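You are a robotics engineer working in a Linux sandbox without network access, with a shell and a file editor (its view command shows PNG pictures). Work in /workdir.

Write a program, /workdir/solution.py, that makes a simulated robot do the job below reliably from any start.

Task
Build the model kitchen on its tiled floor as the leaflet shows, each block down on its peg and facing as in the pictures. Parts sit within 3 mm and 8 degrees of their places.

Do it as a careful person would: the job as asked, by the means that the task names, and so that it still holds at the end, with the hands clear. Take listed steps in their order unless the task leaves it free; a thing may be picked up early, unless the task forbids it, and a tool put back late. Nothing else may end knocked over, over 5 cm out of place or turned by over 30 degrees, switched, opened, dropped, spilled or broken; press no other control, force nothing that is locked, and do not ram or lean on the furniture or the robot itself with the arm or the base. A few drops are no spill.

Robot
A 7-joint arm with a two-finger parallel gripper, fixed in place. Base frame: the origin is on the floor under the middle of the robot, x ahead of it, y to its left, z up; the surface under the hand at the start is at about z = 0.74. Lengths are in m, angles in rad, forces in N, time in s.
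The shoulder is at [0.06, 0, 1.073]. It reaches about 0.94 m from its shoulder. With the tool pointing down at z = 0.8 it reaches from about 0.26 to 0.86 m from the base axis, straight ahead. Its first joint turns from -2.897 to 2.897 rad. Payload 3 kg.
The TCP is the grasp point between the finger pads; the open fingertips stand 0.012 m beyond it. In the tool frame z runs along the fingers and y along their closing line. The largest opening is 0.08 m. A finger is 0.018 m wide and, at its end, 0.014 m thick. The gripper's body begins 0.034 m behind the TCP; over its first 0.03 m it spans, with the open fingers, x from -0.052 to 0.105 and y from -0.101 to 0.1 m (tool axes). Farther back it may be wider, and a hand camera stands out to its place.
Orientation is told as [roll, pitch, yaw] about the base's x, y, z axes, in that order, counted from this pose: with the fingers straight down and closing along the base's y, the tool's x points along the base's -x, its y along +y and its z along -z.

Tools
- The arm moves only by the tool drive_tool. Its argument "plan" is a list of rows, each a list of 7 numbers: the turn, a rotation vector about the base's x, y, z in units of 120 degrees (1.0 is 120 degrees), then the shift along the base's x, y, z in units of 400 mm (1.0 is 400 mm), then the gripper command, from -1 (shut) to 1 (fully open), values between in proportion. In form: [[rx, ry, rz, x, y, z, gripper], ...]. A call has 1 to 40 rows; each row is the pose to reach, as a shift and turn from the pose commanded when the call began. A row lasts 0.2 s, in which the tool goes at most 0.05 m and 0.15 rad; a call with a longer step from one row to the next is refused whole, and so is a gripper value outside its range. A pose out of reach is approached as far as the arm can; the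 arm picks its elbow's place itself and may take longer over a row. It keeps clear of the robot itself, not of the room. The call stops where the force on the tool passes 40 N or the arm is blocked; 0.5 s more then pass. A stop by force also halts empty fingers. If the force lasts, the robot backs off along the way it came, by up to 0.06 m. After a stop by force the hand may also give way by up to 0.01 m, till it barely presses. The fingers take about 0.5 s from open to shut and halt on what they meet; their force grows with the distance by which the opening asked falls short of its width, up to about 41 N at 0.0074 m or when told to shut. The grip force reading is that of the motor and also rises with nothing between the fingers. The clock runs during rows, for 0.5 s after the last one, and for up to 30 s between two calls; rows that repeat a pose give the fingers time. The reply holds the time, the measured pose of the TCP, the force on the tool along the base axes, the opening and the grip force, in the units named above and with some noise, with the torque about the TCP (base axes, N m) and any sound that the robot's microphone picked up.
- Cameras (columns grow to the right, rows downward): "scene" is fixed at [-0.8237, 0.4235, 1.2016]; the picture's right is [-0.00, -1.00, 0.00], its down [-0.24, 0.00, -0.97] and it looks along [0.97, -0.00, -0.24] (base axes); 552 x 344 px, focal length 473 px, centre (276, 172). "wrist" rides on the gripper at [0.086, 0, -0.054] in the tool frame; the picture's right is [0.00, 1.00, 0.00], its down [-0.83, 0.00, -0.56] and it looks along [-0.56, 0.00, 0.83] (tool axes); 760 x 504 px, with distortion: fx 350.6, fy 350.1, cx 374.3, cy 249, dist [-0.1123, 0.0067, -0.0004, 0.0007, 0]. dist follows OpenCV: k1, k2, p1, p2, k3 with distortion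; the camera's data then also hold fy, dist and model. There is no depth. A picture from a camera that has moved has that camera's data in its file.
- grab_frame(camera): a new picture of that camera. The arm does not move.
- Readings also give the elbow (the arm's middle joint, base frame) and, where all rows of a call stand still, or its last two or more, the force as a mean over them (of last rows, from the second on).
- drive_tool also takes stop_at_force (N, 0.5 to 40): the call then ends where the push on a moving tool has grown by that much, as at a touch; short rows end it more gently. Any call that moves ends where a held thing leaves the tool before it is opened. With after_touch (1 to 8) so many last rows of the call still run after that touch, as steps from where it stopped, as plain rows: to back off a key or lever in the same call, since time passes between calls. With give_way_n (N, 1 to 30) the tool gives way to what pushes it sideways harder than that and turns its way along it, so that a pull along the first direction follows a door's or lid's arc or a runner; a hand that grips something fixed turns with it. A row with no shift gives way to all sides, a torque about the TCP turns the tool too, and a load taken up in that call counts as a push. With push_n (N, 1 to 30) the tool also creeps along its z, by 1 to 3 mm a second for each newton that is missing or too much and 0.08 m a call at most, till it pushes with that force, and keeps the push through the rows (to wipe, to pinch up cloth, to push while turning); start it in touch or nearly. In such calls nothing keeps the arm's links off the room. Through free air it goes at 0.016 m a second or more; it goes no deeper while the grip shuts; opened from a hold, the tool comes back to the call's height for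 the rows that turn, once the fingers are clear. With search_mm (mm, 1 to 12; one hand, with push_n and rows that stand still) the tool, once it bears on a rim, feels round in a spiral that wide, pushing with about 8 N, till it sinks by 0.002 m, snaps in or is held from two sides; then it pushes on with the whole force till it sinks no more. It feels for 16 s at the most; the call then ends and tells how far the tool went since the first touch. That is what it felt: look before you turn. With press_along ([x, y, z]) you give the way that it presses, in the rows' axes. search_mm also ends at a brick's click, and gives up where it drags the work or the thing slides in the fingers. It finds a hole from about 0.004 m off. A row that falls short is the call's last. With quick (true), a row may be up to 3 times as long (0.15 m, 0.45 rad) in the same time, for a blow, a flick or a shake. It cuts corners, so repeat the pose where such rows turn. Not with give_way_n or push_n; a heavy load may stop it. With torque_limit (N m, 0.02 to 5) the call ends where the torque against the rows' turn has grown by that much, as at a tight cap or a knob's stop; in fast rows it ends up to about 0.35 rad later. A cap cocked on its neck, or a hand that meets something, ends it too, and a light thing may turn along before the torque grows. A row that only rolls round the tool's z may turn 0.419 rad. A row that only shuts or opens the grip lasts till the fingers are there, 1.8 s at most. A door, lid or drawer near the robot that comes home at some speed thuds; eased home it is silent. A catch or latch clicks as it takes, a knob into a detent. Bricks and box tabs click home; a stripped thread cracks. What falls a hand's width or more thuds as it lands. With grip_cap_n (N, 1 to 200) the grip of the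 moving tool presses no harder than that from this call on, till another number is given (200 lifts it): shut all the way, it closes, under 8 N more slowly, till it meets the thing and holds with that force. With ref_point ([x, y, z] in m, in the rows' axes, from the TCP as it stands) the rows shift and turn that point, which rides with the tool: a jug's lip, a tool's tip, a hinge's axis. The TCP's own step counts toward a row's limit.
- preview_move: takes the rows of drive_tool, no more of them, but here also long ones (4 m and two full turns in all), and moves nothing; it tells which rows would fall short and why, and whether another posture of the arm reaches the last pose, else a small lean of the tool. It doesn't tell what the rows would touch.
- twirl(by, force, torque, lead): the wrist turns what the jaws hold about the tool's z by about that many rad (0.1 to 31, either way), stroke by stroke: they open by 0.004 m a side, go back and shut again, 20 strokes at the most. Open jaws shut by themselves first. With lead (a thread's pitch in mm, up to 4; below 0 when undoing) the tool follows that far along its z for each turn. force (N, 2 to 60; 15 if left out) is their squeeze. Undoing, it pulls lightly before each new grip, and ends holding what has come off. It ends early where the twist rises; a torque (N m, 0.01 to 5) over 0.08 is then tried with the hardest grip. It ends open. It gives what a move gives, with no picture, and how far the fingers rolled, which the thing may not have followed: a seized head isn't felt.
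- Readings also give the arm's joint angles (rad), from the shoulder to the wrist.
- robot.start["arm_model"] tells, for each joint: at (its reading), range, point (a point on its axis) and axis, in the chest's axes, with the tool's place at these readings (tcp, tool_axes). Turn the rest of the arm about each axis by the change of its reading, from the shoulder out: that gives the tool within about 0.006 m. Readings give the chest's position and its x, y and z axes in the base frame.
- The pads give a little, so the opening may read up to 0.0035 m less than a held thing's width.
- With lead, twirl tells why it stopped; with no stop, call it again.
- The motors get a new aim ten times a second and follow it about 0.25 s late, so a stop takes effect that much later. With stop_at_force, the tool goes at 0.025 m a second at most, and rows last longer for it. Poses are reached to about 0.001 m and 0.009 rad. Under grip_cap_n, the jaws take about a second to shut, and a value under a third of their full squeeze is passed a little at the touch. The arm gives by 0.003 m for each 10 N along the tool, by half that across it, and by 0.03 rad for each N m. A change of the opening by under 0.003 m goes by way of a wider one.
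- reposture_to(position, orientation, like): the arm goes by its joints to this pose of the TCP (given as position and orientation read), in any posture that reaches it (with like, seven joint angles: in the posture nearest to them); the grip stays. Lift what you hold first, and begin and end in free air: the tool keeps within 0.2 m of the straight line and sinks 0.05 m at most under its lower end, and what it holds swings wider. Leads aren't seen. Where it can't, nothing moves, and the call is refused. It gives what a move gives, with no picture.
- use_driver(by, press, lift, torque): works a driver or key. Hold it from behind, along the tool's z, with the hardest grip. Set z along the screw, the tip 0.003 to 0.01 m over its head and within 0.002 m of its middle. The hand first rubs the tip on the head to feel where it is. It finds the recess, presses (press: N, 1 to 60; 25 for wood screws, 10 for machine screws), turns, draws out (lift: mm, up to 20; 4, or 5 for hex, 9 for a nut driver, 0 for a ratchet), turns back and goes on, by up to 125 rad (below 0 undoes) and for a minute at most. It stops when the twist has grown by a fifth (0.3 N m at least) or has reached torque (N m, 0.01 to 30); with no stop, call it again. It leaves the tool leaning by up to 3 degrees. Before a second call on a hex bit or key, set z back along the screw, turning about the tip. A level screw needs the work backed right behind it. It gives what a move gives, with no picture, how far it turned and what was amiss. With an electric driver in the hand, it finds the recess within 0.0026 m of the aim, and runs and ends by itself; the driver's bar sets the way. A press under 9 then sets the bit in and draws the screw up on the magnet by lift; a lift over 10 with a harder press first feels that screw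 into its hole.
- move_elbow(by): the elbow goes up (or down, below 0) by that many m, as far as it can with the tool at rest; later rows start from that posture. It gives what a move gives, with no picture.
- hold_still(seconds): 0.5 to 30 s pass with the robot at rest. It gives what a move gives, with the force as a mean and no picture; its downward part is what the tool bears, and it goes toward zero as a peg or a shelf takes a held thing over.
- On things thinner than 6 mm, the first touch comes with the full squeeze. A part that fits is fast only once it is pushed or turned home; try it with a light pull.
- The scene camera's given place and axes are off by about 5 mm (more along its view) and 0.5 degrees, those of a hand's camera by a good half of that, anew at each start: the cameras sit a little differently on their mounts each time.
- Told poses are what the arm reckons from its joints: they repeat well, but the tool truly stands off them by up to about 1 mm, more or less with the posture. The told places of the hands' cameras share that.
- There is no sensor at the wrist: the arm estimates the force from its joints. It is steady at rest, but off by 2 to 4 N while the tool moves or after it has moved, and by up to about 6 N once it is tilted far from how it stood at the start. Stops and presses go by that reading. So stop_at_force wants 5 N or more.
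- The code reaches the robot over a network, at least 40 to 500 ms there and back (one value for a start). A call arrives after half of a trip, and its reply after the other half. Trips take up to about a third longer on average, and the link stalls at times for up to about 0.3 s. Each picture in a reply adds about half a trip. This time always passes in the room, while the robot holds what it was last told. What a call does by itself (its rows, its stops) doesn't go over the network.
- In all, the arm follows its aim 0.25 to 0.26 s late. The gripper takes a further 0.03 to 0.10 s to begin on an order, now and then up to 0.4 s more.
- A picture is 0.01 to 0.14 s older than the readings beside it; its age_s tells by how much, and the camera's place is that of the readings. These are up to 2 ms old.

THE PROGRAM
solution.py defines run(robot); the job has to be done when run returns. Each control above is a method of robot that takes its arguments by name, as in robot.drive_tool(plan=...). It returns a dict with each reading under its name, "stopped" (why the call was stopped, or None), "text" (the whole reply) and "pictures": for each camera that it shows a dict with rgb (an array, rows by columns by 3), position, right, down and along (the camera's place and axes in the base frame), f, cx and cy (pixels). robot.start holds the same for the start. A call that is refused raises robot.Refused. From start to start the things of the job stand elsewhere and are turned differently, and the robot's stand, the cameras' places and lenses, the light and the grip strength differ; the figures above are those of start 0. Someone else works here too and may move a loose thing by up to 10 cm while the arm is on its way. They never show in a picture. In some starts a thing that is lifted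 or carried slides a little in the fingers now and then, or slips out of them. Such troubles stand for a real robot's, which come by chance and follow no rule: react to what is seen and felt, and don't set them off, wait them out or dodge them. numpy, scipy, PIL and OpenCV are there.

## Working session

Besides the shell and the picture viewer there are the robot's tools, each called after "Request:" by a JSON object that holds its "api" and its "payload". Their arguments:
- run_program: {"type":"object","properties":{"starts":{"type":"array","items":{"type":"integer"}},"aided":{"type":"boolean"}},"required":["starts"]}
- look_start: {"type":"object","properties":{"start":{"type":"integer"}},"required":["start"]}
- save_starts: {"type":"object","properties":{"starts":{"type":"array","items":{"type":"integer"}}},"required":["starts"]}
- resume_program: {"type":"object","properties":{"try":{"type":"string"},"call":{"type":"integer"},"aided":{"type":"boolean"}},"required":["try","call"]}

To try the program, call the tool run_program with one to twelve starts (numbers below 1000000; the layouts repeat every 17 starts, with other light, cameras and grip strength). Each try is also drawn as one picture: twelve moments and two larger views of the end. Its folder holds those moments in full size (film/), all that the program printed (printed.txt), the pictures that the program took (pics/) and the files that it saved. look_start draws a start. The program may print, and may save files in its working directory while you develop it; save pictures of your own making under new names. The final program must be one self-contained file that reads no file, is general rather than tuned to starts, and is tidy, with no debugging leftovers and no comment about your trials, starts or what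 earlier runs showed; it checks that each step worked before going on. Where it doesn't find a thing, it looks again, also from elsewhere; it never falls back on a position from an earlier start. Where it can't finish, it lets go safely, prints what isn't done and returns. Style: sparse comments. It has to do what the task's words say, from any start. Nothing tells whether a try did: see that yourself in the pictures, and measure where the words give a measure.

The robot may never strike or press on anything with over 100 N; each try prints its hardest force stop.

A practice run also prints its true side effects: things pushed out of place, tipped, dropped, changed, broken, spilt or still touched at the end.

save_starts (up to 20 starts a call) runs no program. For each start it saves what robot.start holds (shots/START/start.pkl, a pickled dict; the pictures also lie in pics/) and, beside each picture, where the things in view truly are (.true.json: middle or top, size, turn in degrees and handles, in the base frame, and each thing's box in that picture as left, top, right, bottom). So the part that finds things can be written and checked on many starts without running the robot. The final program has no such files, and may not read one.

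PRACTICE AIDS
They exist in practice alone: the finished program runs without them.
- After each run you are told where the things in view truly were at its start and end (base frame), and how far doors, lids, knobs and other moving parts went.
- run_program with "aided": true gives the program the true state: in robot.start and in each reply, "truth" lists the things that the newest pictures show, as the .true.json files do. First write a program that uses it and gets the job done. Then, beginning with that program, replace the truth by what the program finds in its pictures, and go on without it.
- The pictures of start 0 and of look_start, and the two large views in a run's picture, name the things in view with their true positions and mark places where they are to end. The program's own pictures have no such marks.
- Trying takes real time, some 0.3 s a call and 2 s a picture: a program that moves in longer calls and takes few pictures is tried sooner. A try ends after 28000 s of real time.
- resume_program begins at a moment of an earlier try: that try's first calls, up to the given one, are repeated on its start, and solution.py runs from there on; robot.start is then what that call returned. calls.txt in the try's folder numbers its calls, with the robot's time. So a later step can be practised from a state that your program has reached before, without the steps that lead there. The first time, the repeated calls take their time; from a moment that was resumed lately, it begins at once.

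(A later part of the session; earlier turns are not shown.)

Request:
{"api": "run_program", "payload": {"starts": [26,27,28,29,30,31,32,33,18], "aided": true}}

```text
start 26: the program ran to its end; ended at 98 s after 44 calls; force stops 0; side effects: none; picture: runs/012_start26/film.png
truly, at the start (base frame, m): model floor middle [0.472, 0.232, 0.76], turned -45.0 degrees; wide drawer block middle [0.346, 0.503, 0.779], turned -50.0 degrees; hob worktop block middle [0.265, 0.443, 0.758], turned 137.0 degrees; splashback block middle [0.264, 0.22, 0.747], turned 164.0 degrees; cooker hood block middle [0.39, 0.674, 0.765], turned 135.0 degrees; low drawer block middle [0.445, 0.619, 0.759], turned 75.0 degrees; double oven block middle [0.417, 0.549, 0.788], turned -153.0 degrees; top cupboard block middle [0.233, 0.58, 0.772], turned -58.0 degrees; tall larder block middle [0.878, 0.273, 0.76], turned 142.0 degrees; low drawer block middle [0.149, 0.405, 0.769], turned 4.0 degrees; coffee machine block middle [0.173, 0.518, 0.788], turned 144.0 degrees; top cupboard block middle [0.461, 0.436, 0.772], turned 55.0 degrees; tall larder block middle [0.537, 0.016, 0.823], turned -45.0 degrees; tall fridge block middle [0.822, -0.002, 0.823], turned 74.0 degrees; island unit block middle [0.654, -0.086, 0.778], turned 130.0 degrees; island unit block middle [0.637, 0.006, 0.778], turned -44.0 degrees
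truly, at the end (base frame, m): model floor middle [0.472, 0.232, 0.76], turned -45.0 degrees; wide drawer block middle [0.346, 0.503, 0.779], turned -50.0 degrees; hob worktop block middle [0.265, 0.443, 0.758], turned 137.0 degrees; splashback block middle [0.264, 0.22, 0.747], turned 164.0 degrees; cooker hood block middle [0.39, 0.674, 0.765], turned 135.0 degrees; low drawer block middle [0.445, 0.619, 0.759], turned 75.0 degrees; double oven block middle [0.417, 0.549, 0.788], turned -153.0 degrees; top cupboard block middle [0.233, 0.58, 0.772], turned -58.0 degrees; tall larder block middle [0.878, 0.273, 0.76], turned 142.0 degrees; low drawer block middle [0.149, 0.405, 0.769], turned 4.0 degrees; coffee machine block middle [0.173, 0.518, 0.788], turned 144.0 degrees; top cupboard block middle [0.461, 0.436, 0.772], turned 55.0 degrees; tall larder block middle [0.537, 0.016, 0.823], turned -45.0 degrees; tall fridge block middle [0.822, -0.002, 0.823], turned 74.0 degrees; island unit block middle [0.654, -0.086, 0.778], turned 130.0 degrees; island unit block middle [0.637, 0.006, 0.778], turned -44.0 degrees
leaflet 0.8678571473984491
True 0.7654 0.7654044272503673 [-0.00039848 -0.00078726  0.        ] [ 8.60850467e-02  3.32340305e-05 -5.46514197e-02] [ 0.0035258   0.00198615 -0.00063889]

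start 27: the program ran to its end; ended at 99 s after 44 calls; force stops 1, the hardest at 40 N; side effects: none; picture: runs/012_start27/film.png
truly, at the start (base frame, m): model floor middle [0.472, 0.303, 0.76], turned -45.0 degrees; wide drawer block middle [0.245, 0.366, 0.779], turned -11.0 degrees; hob worktop block middle [0.289, 0.572, 0.758], turned 169.0 degrees; splashback block middle [0.108, 0.559, 0.77], turned 103.0 degrees; cooker hood block middle [0.271, 0.754, 0.773], turned -1.0 degrees; low drawer block middle [0.437, 0.535, 0.769], turned -139.0 degrees; double oven block middle [0.445, 0.645, 0.778], turned -127.0 degrees; top cupboard block middle [0.513, 0.564, 0.769], turned 147.0 degrees; tall larder block middle [0.78, 0.38, 0.813], turned -42.0 degrees; low drawer block middle [0.197, 0.639, 0.769], turned 165.0 degrees; coffee machine block middle [0.378, 0.75, 0.778], turned 173.0 degrees; top cupboard block middle [0.325, 0.443, 0.772], turned -163.0 degrees; tall larder block middle [0.751, 0.191, 0.823], turned 45.0 degrees; tall fridge block middle [0.835, 0.221, 0.823], turned -154.0 degrees; island unit block middle [0.875, 0.044, 0.774], turned -133.0 degrees; island unit block middle [0.644, 0.173, 0.778], turned -1.0 degrees
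truly, at the end (base frame, m): model floor middle [0.472, 0.303, 0.76], turned -45.0 degrees; wide drawer block middle [0.245, 0.366, 0.779], turned -11.0 degrees; hob worktop block middle [0.289, 0.572, 0.758], turned 169.0 degrees; splashback block middle [0.108, 0.559, 0.77], turned 103.0 degrees; cooker hood block middle [0.271, 0.754, 0.773], turned -1.0 degrees; low drawer block middle [0.437, 0.535, 0.769], turned -139.0 degrees; double oven block middle [0.445, 0.645, 0.778], turned -127.0 degrees; top cupboard block middle [0.513, 0.564, 0.769], turned 147.0 degrees; tall larder block middle [0.78, 0.38, 0.813], turned -42.0 degrees; low drawer block middle [0.197, 0.639, 0.769], turned 165.0 degrees; coffee machine block middle [0.378, 0.75, 0.778], turned 173.0 degrees; top cupboard block middle [0.325, 0.443, 0.772], turned -163.0 degrees; tall larder block middle [0.751, 0.191, 0.823], turned 45.0 degrees; tall fridge block middle [0.835, 0.221, 0.823], turned -154.0 degrees; island unit block middle [0.875, 0.044, 0.774], turned -133.0 degrees; island unit block middle [0.644, 0.173, 0.778], turned -1.0 degrees
leaflet 0.7871848842395204
True 0.7649 0.7649450343387939 [-0.0005677   0.00090095  0.        ] [ 0.08635516  0.00013491 -0.05470369] [ 0.0023511  -0.00195732 -0.0051837 ]

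start 28: the program ran to its end; ended at 124 s after 52 calls; force stops 0; side effects: none; picture: runs/012_start28/film.png
truly, at the start (base frame, m): model floor middle [0.402, 0.444, 0.76], turned -45.0 degrees; wide drawer block middle [0.219, 0.54, 0.779], turned 59.0 degrees; hob worktop block middle [0.151, 0.683, 0.758], turned -152.0 degrees; splashback block middle [0.29, 0.352, 0.76], turned -46.0 degrees; cooker hood block middle [0.024, 0.605, 0.765], turned 134.0 degrees; low drawer block middle [0.247, 0.638, 0.769], turned -20.0 degrees; double oven block middle [0.496, 0.589, 0.788], turned 177.0 degrees; top cupboard block middle [0.115, 0.762, 0.772], turned -119.0 degrees; tall larder block middle [0.741, 0.478, 0.81], turned -41.0 degrees; low drawer block middle [0.187, 0.788, 0.769], turned -23.0 degrees; coffee machine block middle [0.06, 0.716, 0.788], turned -163.0 degrees; top cupboard block middle [0.469, 0.694, 0.767], turned -72.0 degrees; tall larder block middle [0.574, 0.516, 0.823], turned 43.0 degrees; tall fridge block middle [0.885, 0.146, 0.76], turned -131.0 degrees; island unit block middle [0.652, 0.266, 0.778], turned -149.0 degrees; island unit block middle [0.802, 0.325, 0.778], turned -162.0 degrees
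truly, at the end (base frame, m): model floor middle [0.402, 0.444, 0.76], turned -45.0 degrees; wide drawer block middle [0.219, 0.54, 0.779], turned 59.0 degrees; hob worktop block middle [0.151, 0.683, 0.758], turned -152.0 degrees; splashback block middle [0.29, 0.352, 0.76], turned -46.0 degrees; cooker hood block middle [0.024, 0.605, 0.765], turned 134.0 degrees; low drawer block middle [0.247, 0.638, 0.769], turned -20.0 degrees; double oven block middle [0.496, 0.589, 0.788], turned 177.0 degrees; top cupboard block middle [0.115, 0.762, 0.772], turned -119.0 degrees; tall larder block middle [0.741, 0.478, 0.81], turned -41.0 degrees; low drawer block middle [0.187, 0.788, 0.769], turned -23.0 degrees; coffee machine block middle [0.06, 0.716, 0.788], turned -163.0 degrees; top cupboard block middle [0.469, 0.694, 0.767], turned -72.0 degrees; tall larder block middle [0.574, 0.516, 0.823], turned 43.0 degrees; tall fridge block middle [0.885, 0.146, 0.76], turned -131.0 degrees; island unit block middle [0.652, 0.266, 0.778], turned -149.0 degrees; island unit block middle [0.802, 0.325, 0.778], turned -162.0 degrees
leaflet 0.7580090530102069
True 0.7651 0.7652175191816127 [-0.0009906  -0.00039176  0.        ] [ 8.60720306e-02 -4.09742573e-05 -5.47476452e-02] [-0.00064352  0.00130326 -0.0038641 ]

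start 29: the program ran to its end; ended at 87 s after 44 calls; force stops 0; side effects: none; picture: runs/012_start29/film.png
truly, at the start (base frame, m): model floor middle [0.366, 0.338, 0.76], turned -45.0 degrees; wide drawer block middle [0.158, 0.448, 0.779], turned -50.0 degrees; hob worktop block middle [0.006, 0.567, 0.758], turned -30.0 degrees; splashback block middle [0.148, 0.638, 0.77], turned -101.0 degrees; cooker hood block middle [0.366, 0.549, 0.775], turned 24.0 degrees; low drawer block middle [0.132, 0.73, 0.769], turned 97.0 degrees; double oven block middle [0.243, 0.638, 0.788], turned -161.0 degrees; top cupboard block middle [0.354, 0.709, 0.762], turned -178.0 degrees; tall larder block middle [0.619, 0.355, 0.823], turned 87.0 degrees; low drawer block middle [0.075, 0.475, 0.769], turned -56.0 degrees; coffee machine block middle [0.174, 0.526, 0.788], turned 5.0 degrees; top cupboard block middle [0.247, 0.78, 0.762], turned 41.0 degrees; tall larder block middle [0.659, 0.195, 0.823], turned 40.0 degrees; tall fridge block middle [0.646, 0.275, 0.823], turned 65.0 degrees; island unit block middle [0.745, 0.296, 0.768], turned 21.0 degrees; island unit block middle [0.53, 0.209, 0.778], turned 123.0 degrees
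truly, at the end (base frame, m): model floor middle [0.366, 0.338, 0.76], turned -45.0 degrees; wide drawer block middle [0.158, 0.448, 0.779], turned -50.0 degrees; hob worktop block middle [0.006, 0.567, 0.758], turned -30.0 degrees; splashback block middle [0.148, 0.638, 0.77], turned -101.0 degrees; cooker hood block middle [0.366, 0.549, 0.775], turned 24.0 degrees; low drawer block middle [0.132, 0.73, 0.769], turned 97.0 degrees; double oven block middle [0.243, 0.638, 0.788], turned -161.0 degrees; top cupboard block middle [0.354, 0.709, 0.762], turned -178.0 degrees; tall larder block middle [0.619, 0.355, 0.823], turned 87.0 degrees; low drawer block middle [0.075, 0.475, 0.769], turned -56.0 degrees; coffee machine block middle [0.174, 0.526, 0.788], turned 5.0 degrees; top cupboard block middle [0.247, 0.78, 0.762], turned 41.0 degrees; tall larder block middle [0.659, 0.195, 0.823], turned 40.0 degrees; tall fridge block middle [0.646, 0.275, 0.823], turned 65.0 degrees; island unit block middle [0.745, 0.296, 0.768], turned 21.0 degrees; island unit block middle [0.53, 0.209, 0.778], turned 123.0 degrees
leaflet 0.8358056375254755
True 0.7648 0.7654999497761623 [-0.00043098 -0.00070373  0.        ] [ 8.62573088e-02 -1.72412838e-05 -5.44249259e-02] [0.00111205 0.00161831 0.00131818]

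start 30: the program ran to its end; ended at 95 s after 44 calls; force stops 1, the hardest at 40 N; side effects: none; picture: runs/012_start30/film.png
truly, at the start (base frame, m): model floor middle [0.435, 0.264, 0.76], turned -45.0 degrees; wide drawer block middle [0.248, 0.397, 0.779], turned -59.0 degrees; hob worktop block middle [0.211, 0.583, 0.758], turned 29.0 degrees; splashback block middle [0.294, 0.627, 0.77], turned 23.0 degrees; cooker hood block middle [0.347, 0.695, 0.765], turned -8.0 degrees; low drawer block middle [0.39, 0.497, 0.769], turned -34.0 degrees; double oven block middle [0.108, 0.657, 0.76], turned 53.0 degrees; top cupboard block middle [0.23, 0.729, 0.762], turned -128.0 degrees; tall larder block middle [0.681, 0.266, 0.823], turned 14.0 degrees; low drawer block middle [0.254, 0.492, 0.769], turned -133.0 degrees; coffee machine block middle [0.41, 0.641, 0.778], turned 10.0 degrees; top cupboard block middle [0.448, 0.467, 0.772], turned 19.0 degrees; tall larder block middle [0.528, 0.005, 0.823], turned -171.0 degrees; tall fridge block middle [0.758, 0.151, 0.823], turned 50.0 degrees; island unit block middle [0.719, 0.032, 0.778], turned 147.0 degrees; island unit block middle [0.866, 0.19, 0.768], turned -112.0 degrees
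truly, at the end (base frame, m): model floor middle [0.435, 0.264, 0.76], turned -45.0 degrees; wide drawer block middle [0.248, 0.397, 0.779], turned -59.0 degrees; hob worktop block middle [0.211, 0.583, 0.758], turned 29.0 degrees; splashback block middle [0.294, 0.627, 0.77], turned 23.0 degrees; cooker hood block middle [0.347, 0.695, 0.765], turned -8.0 degrees; low drawer block middle [0.39, 0.497, 0.769], turned -34.0 degrees; double oven block middle [0.108, 0.657, 0.76], turned 53.0 degrees; top cupboard block middle [0.23, 0.729, 0.762], turned -128.0 degrees; tall larder block middle [0.681, 0.266, 0.823], turned 14.0 degrees; low drawer block middle [0.254, 0.492, 0.769], turned -133.0 degrees; coffee machine block middle [0.41, 0.641, 0.778], turned 10.0 degrees; top cupboard block middle [0.448, 0.467, 0.772], turned 19.0 degrees; tall larder block middle [0.528, 0.005, 0.823], turned -171.0 degrees; tall fridge block middle [0.758, 0.151, 0.823], turned 50.0 degrees; island unit block middle [0.719, 0.032, 0.778], turned 147.0 degrees; island unit block middle [0.866, 0.19, 0.768], turned -112.0 degrees
leaflet 0.883273655988168
True 0.7651 0.7652269122251644 [-0.00046328 -0.00095938  0.        ] [ 8.62564467e-02  4.91371026e-05 -5.47124102e-02] [ 0.00158442 -0.00163936  0.00562325]

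start 31: the program ran to its end; ended at 88 s after 44 calls; force stops 0; side effects: none; picture: runs/012_start31/film.png
truly, at the start (base frame, m): model floor middle [0.455, 0.37, 0.76], turned -44.0 degrees; wide drawer block middle [0.255, 0.448, 0.779], turned -158.0 degrees; hob worktop block middle [0.144, 0.667, 0.758], turned -139.0 degrees; splashback block middle [0.192, 0.595, 0.77], turned -99.0 degrees; cooker hood block middle [0.341, 0.712, 0.775], turned -5.0 degrees; low drawer block middle [0.46, 0.715, 0.759], turned 124.0 degrees; double oven block middle [0.176, 0.496, 0.788], turned 140.0 degrees; top cupboard block middle [0.255, 0.645, 0.772], turned -109.0 degrees; tall larder block middle [0.759, 0.056, 0.823], turned 55.0 degrees; low drawer block middle [0.195, 0.781, 0.764], turned -131.0 degrees; coffee machine block middle [0.265, 0.749, 0.788], turned 72.0 degrees; top cupboard block middle [0.412, 0.796, 0.762], turned 36.0 degrees; tall larder block middle [0.662, 0.39, 0.823], turned 178.0 degrees; tall fridge block middle [0.932, 0.08, 0.76], turned -73.0 degrees; island unit block middle [0.606, 0.185, 0.778], turned 54.0 degrees; island unit block middle [0.794, 0.141, 0.778], turned 29.0 degrees
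truly, at the end (base frame, m): model floor middle [0.455, 0.37, 0.76], turned -44.0 degrees; wide drawer block middle [0.255, 0.448, 0.779], turned -158.0 degrees; hob worktop block middle [0.144, 0.667, 0.758], turned -139.0 degrees; splashback block middle [0.192, 0.595, 0.77], turned -99.0 degrees; cooker hood block middle [0.341, 0.712, 0.775], turned -5.0 degrees; low drawer block middle [0.46, 0.715, 0.759], turned 124.0 degrees; double oven block middle [0.176, 0.496, 0.788], turned 140.0 degrees; top cupboard block middle [0.255, 0.645, 0.772], turned -109.0 degrees; tall larder block middle [0.759, 0.056, 0.823], turned 55.0 degrees; low drawer block middle [0.195, 0.781, 0.764], turned -131.0 degrees; coffee machine block middle [0.265, 0.749, 0.788], turned 72.0 degrees; top cupboard block middle [0.412, 0.796, 0.762], turned 36.0 degrees; tall larder block middle [0.662, 0.39, 0.823], turned 178.0 degrees; tall fridge block middle [0.932, 0.08, 0.76], turned -73.0 degrees; island unit block middle [0.606, 0.185, 0.778], turned 54.0 degrees; island unit block middle [0.794, 0.141, 0.778], turned 29.0 degrees
leaflet 0.7907562982468378
True 0.7653 0.7649988123899635 [-0.0006498  0.0007234  0.       ] [ 8.61360795e-02 -3.13949097e-05 -5.46927237e-02] [-0.00036006 -0.00159187 -0.00056831]

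start 32: the program ran to its end; ended at 85 s after 44 calls; force stops 0; side effects: none; picture: runs/012_start32/film.png
truly, at the start (base frame, m): model floor middle [0.366, 0.409, 0.76], turned -45.0 degrees; wide drawer block middle [0.323, 0.771, 0.769], turned -38.0 degrees; hob worktop block middle [0.081, 0.567, 0.758], turned 54.0 degrees; splashback block middle [0.402, 0.675, 0.76], turned 136.0 degrees; cooker hood block middle [0.064, 0.669, 0.775], turned -61.0 degrees; low drawer block middle [0.112, 0.467, 0.766], turned -9.0 degrees; double oven block middle [0.183, 0.834, 0.788], turned -16.0 degrees; top cupboard block middle [0.092, 0.806, 0.762], turned -52.0 degrees; tall larder block middle [0.75, 0.117, 0.813], turned 121.0 degrees; low drawer block middle [0.367, 0.622, 0.769], turned 72.0 degrees; coffee machine block middle [0.313, 0.665, 0.788], turned 19.0 degrees; top cupboard block middle [0.228, 0.658, 0.772], turned 71.0 degrees; tall larder block middle [0.806, 0.405, 0.76], turned -128.0 degrees; tall fridge block middle [0.516, 0.136, 0.823], turned 19.0 degrees; island unit block middle [0.662, 0.418, 0.775], turned 103.0 degrees; island unit block middle [0.463, 0.183, 0.778], turned 21.0 degrees
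truly, at the end (base frame, m): model floor middle [0.366, 0.409, 0.76], turned -45.0 degrees; wide drawer block middle [0.323, 0.771, 0.769], turned -38.0 degrees; hob worktop block middle [0.081, 0.567, 0.758], turned 54.0 degrees; splashback block middle [0.402, 0.675, 0.76], turned 136.0 degrees; cooker hood block middle [0.064, 0.669, 0.775], turned -61.0 degrees; low drawer block middle [0.112, 0.467, 0.766], turned -9.0 degrees; double oven block middle [0.183, 0.834, 0.788], turned -16.0 degrees; top cupboard block middle [0.092, 0.806, 0.762], turned -52.0 degrees; tall larder block middle [0.75, 0.117, 0.813], turned 121.0 degrees; low drawer block middle [0.367, 0.622, 0.769], turned 72.0 degrees; coffee machine block middle [0.313, 0.665, 0.788], turned 19.0 degrees; top cupboard block middle [0.228, 0.658, 0.772], turned 71.0 degrees; tall larder block middle [0.806, 0.405, 0.76], turned -128.0 degrees; tall fridge block middle [0.516, 0.136, 0.823], turned 19.0 degrees; island unit block middle [0.662, 0.418, 0.775], turned 103.0 degrees; island unit block middle [0.463, 0.183, 0.778], turned 21.0 degrees
leaflet 0.8961100465507917
True 0.7658 0.7660321325774294 [-0.00044833  0.00060742  0.        ] [ 0.08632742  0.00011425 -0.0547593 ] [ 0.00376393 -0.00090708  0.00018095]

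start 33: the program ran to its end; ended at 84 s after 44 calls; force stops 0; side effects: none; picture: runs/012_start33/film.png
truly, at the start (base frame, m): model floor middle [0.472, 0.303, 0.76], turned -45.0 degrees; wide drawer block middle [0.246, 0.375, 0.779], turned 37.0 degrees; hob worktop block middle [0.12, 0.503, 0.758], turned 157.0 degrees; splashback block middle [0.182, 0.459, 0.77], turned 72.0 degrees; cooker hood block middle [0.469, 0.638, 0.751], turned 128.0 degrees; low drawer block middle [0.385, 0.719, 0.759], turned 90.0 degrees; double oven block middle [0.316, 0.548, 0.788], turned -117.0 degrees; top cupboard block middle [0.162, 0.648, 0.769], turned 89.0 degrees; tall larder block middle [0.588, 0.087, 0.823], turned -47.0 degrees; low drawer block middle [0.405, 0.507, 0.769], turned -90.0 degrees; coffee machine block middle [0.316, 0.661, 0.788], turned 128.0 degrees; top cupboard block middle [0.225, 0.725, 0.767], turned -84.0 degrees; tall larder block middle [0.815, 0.012, 0.823], turned -101.0 degrees; tall fridge block middle [0.877, 0.238, 0.813], turned 2.0 degrees; island unit block middle [0.668, 0.322, 0.778], turned -93.0 degrees; island unit block middle [0.673, -0.03, 0.778], turned -109.0 degrees
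truly, at the end (base frame, m): model floor middle [0.472, 0.303, 0.76], turned -45.0 degrees; wide drawer block middle [0.246, 0.375, 0.779], turned 37.0 degrees; hob worktop block middle [0.12, 0.503, 0.758], turned 157.0 degrees; splashback block middle [0.182, 0.459, 0.77], turned 72.0 degrees; cooker hood block middle [0.469, 0.638, 0.751], turned 128.0 degrees; low drawer block middle [0.385, 0.719, 0.759], turned 90.0 degrees; double oven block middle [0.316, 0.548, 0.788], turned -117.0 degrees; top cupboard block middle [0.162, 0.648, 0.769], turned 89.0 degrees; tall larder block middle [0.588, 0.087, 0.823], turned -47.0 degrees; low drawer block middle [0.405, 0.507, 0.769], turned -90.0 degrees; coffee machine block middle [0.316, 0.661, 0.788], turned 128.0 degrees; top cupboard block middle [0.225, 0.725, 0.767], turned -84.0 degrees; tall larder block middle [0.815, 0.012, 0.823], turned -101.0 degrees; tall fridge block middle [0.877, 0.238, 0.813], turned 2.0 degrees; island unit block middle [0.668, 0.322, 0.778], turned -93.0 degrees; island unit block middle [0.673, -0.03, 0.778], turned -109.0 degrees
leaflet 0.8476421934185606
True 0.765 0.7646164813607365 [-0.00076455  0.00098545  0.        ] [ 8.62809302e-02 -2.75615134e-05 -5.48475871e-02] [-0.00169615  0.00252131 -0.00136304]

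start 18: the program ran to its end; ended at 88 s after 44 calls; force stops 0; side effects: none; picture: runs/012_start18/film.png
truly, at the start (base frame, m): model floor middle [0.505, 0.333, 0.76], turned -46.0 degrees; wide drawer block middle [0.307, 0.477, 0.779], turned 6.0 degrees; hob worktop block middle [0.181, 0.635, 0.758], turned 47.0 degrees; splashback block middle [0.551, 0.537, 0.77], turned -64.0 degrees; cooker hood block middle [0.227, 0.424, 0.772], turned -112.0 degrees; low drawer block middle [0.49, 0.671, 0.764], turned 26.0 degrees; double oven block middle [0.131, 0.572, 0.788], turned 96.0 degrees; top cupboard block middle [0.234, 0.604, 0.772], turned -152.0 degrees; tall larder block middle [0.861, 0.336, 0.813], turned -83.0 degrees; low drawer block middle [0.236, 0.73, 0.765], turned 12.0 degrees; coffee machine block middle [0.325, 0.769, 0.788], turned -151.0 degrees; top cupboard block middle [0.413, 0.579, 0.772], turned -144.0 degrees; tall larder block middle [0.708, 0.123, 0.823], turned 148.0 degrees; tall fridge block middle [0.652, 0.176, 0.823], turned 140.0 degrees; island unit block middle [0.749, 0.039, 0.778], turned -53.0 degrees; island unit block middle [0.686, -0.008, 0.778], turned 85.0 degrees
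truly, at the end (base frame, m): model floor middle [0.505, 0.333, 0.76], turned -46.0 degrees; wide drawer block middle [0.307, 0.477, 0.779], turned 6.0 degrees; hob worktop block middle [0.181, 0.635, 0.758], turned 47.0 degrees; splashback block middle [0.551, 0.537, 0.77], turned -64.0 degrees; cooker hood block middle [0.227, 0.424, 0.772], turned -112.0 degrees; low drawer block middle [0.49, 0.671, 0.764], turned 26.0 degrees; double oven block middle [0.131, 0.572, 0.788], turned 96.0 degrees; top cupboard block middle [0.234, 0.604, 0.772], turned -152.0 degrees; tall larder block middle [0.861, 0.336, 0.813], turned -83.0 degrees; low drawer block middle [0.236, 0.73, 0.765], turned 12.0 degrees; coffee machine block middle [0.325, 0.769, 0.788], turned -151.0 degrees; top cupboard block middle [0.413, 0.579, 0.772], turned -144.0 degrees; tall larder block middle [0.708, 0.123, 0.823], turned 148.0 degrees; tall fridge block middle [0.652, 0.176, 0.823], turned 140.0 degrees; island unit block middle [0.749, 0.039, 0.778], turned -53.0 degrees; island unit block middle [0.686, -0.008, 0.778], turned 85.0 degrees
leaflet 0.92533935546875
True 0.7645000000000001 0.7643923230405995 [ 0.00068032 -0.0006111   0.        ] [ 0.08635117  0.0001126  -0.05462419] [-0.00146598  0.00038468 -0.00069514]
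```

```bash
cd /workdir; grep -H "stopped\|short" runs/012*/log.txt | grep -v "changed by as much" | cut -c1-330; tail -4 runs/012_start18/log.txt
```

```text
runs/012_start27/log.txt:43 t=97.1 cpu=2 9 {'stop_at_force': 5} [0.4771, 0.2971, 0.7772] w 0.0 F [-1.0, 1.8, 1.7] q [0.4, 0.5, 0.2, 2.3, -0.3, 0.4, 0.0] stops so far: 1, the hardest at 40 N | stopped in row 8: the force on the tool passed its limit at 40 N (the readings are from after the stop); the commanded pose is now the mea
runs/012_start28/log.txt:4 t=10.1 cpu=1 10 {} [-0.1652, 0.3989, 1.1016] w 0.08 F [-0.5, 0.4, 1.4] q [2.1, -0.0, -0.0, 2.0, -0.0, 1.6, 0.0] out of reach, approached as far as the arm can: row 9 (row 9: the arm would meet the robot's body; short by 0.009 m and 0.017 rad)
runs/012_start30/log.txt:43 t=92.7 cpu=3 9 {'stop_at_force': 5} [0.4412, 0.2673, 0.7774] w 0.0 F [1.5, -0.4, -0.7] q [0.4, 0.4, 0.2, 2.5, -0.3, 0.3, 0.0] stops so far: 1, the hardest at 40 N | stopped in row 8: the force on the tool passed its limit at 40 N (the readings are from after the stop); the commanded pose is now the me
41 t=82.7 cpu=3 11 {} [0.5044, 0.3365, 0.9506] w 0.0 F [-0.4, 1.0, 0.3] q [0.7, 0.2, -0.1, 2.2, 0.0, 0.8, -0.1] 
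42 t=84.2 cpu=3 4 {} [0.5048, 0.3364, 0.8005] w 0.0 F [-0.8, 1.8, 0.5] q [0.7, 0.5, -0.1, 2.2, 0.1, 0.5, -0.2] 
43 t=86.5 cpu=3 9 {'stop_at_force': 5} [0.5042, 0.3361, 0.7768] w 0.0 F [-1.4, 1.8, 1.3] q [0.7, 0.6, -0.1, 2.2, 0.1, 0.4, -0.2] stopped in row 8: the force on the tool changed by as much as was asked; the commanded pose now lies on the row's line, as far along as the tool got
44 t=88.1 cpu=3 5 {} [0.505, 0.3364, 0.9498] w 0.0 F [0.8, 0.7, -0.9] q [0.7, 0.2, -0.1, 2.2, 0.0, 0.8, -0.1] 
```

```bash
cd /workdir; ls; wc -l src/*.py dev/*.py; cat dev/build.sh
```

```text
__pycache__
dev
pics
runs
shots
solution.py
src
start0
  153 src/00_head.py
   19 src/10_parts.py
  232 src/20_view.py
   80 src/25_bench.py
   76 src/35_chain.py
  119 src/40_arm.py
   68 src/60_job.py
   40 dev/ba.py
   32 dev/basic.py
   24 dev/cam.py
   22 dev/crops.py
   20 dev/e1.py
   22 dev/e2.py
   48 dev/e3.py
   26 dev/e4.py
   81 dev/e5.py
   60 dev/e6.py
    6 dev/e7.py
   11 dev/fake.py
   53 dev/geom.py
   30 dev/lib.py
   18 dev/logger.py
 1240 total
#!/bin/bash
cd /workdir; cat src/*.py $1 > solution.py; python3 -m py_compile solution.py
```

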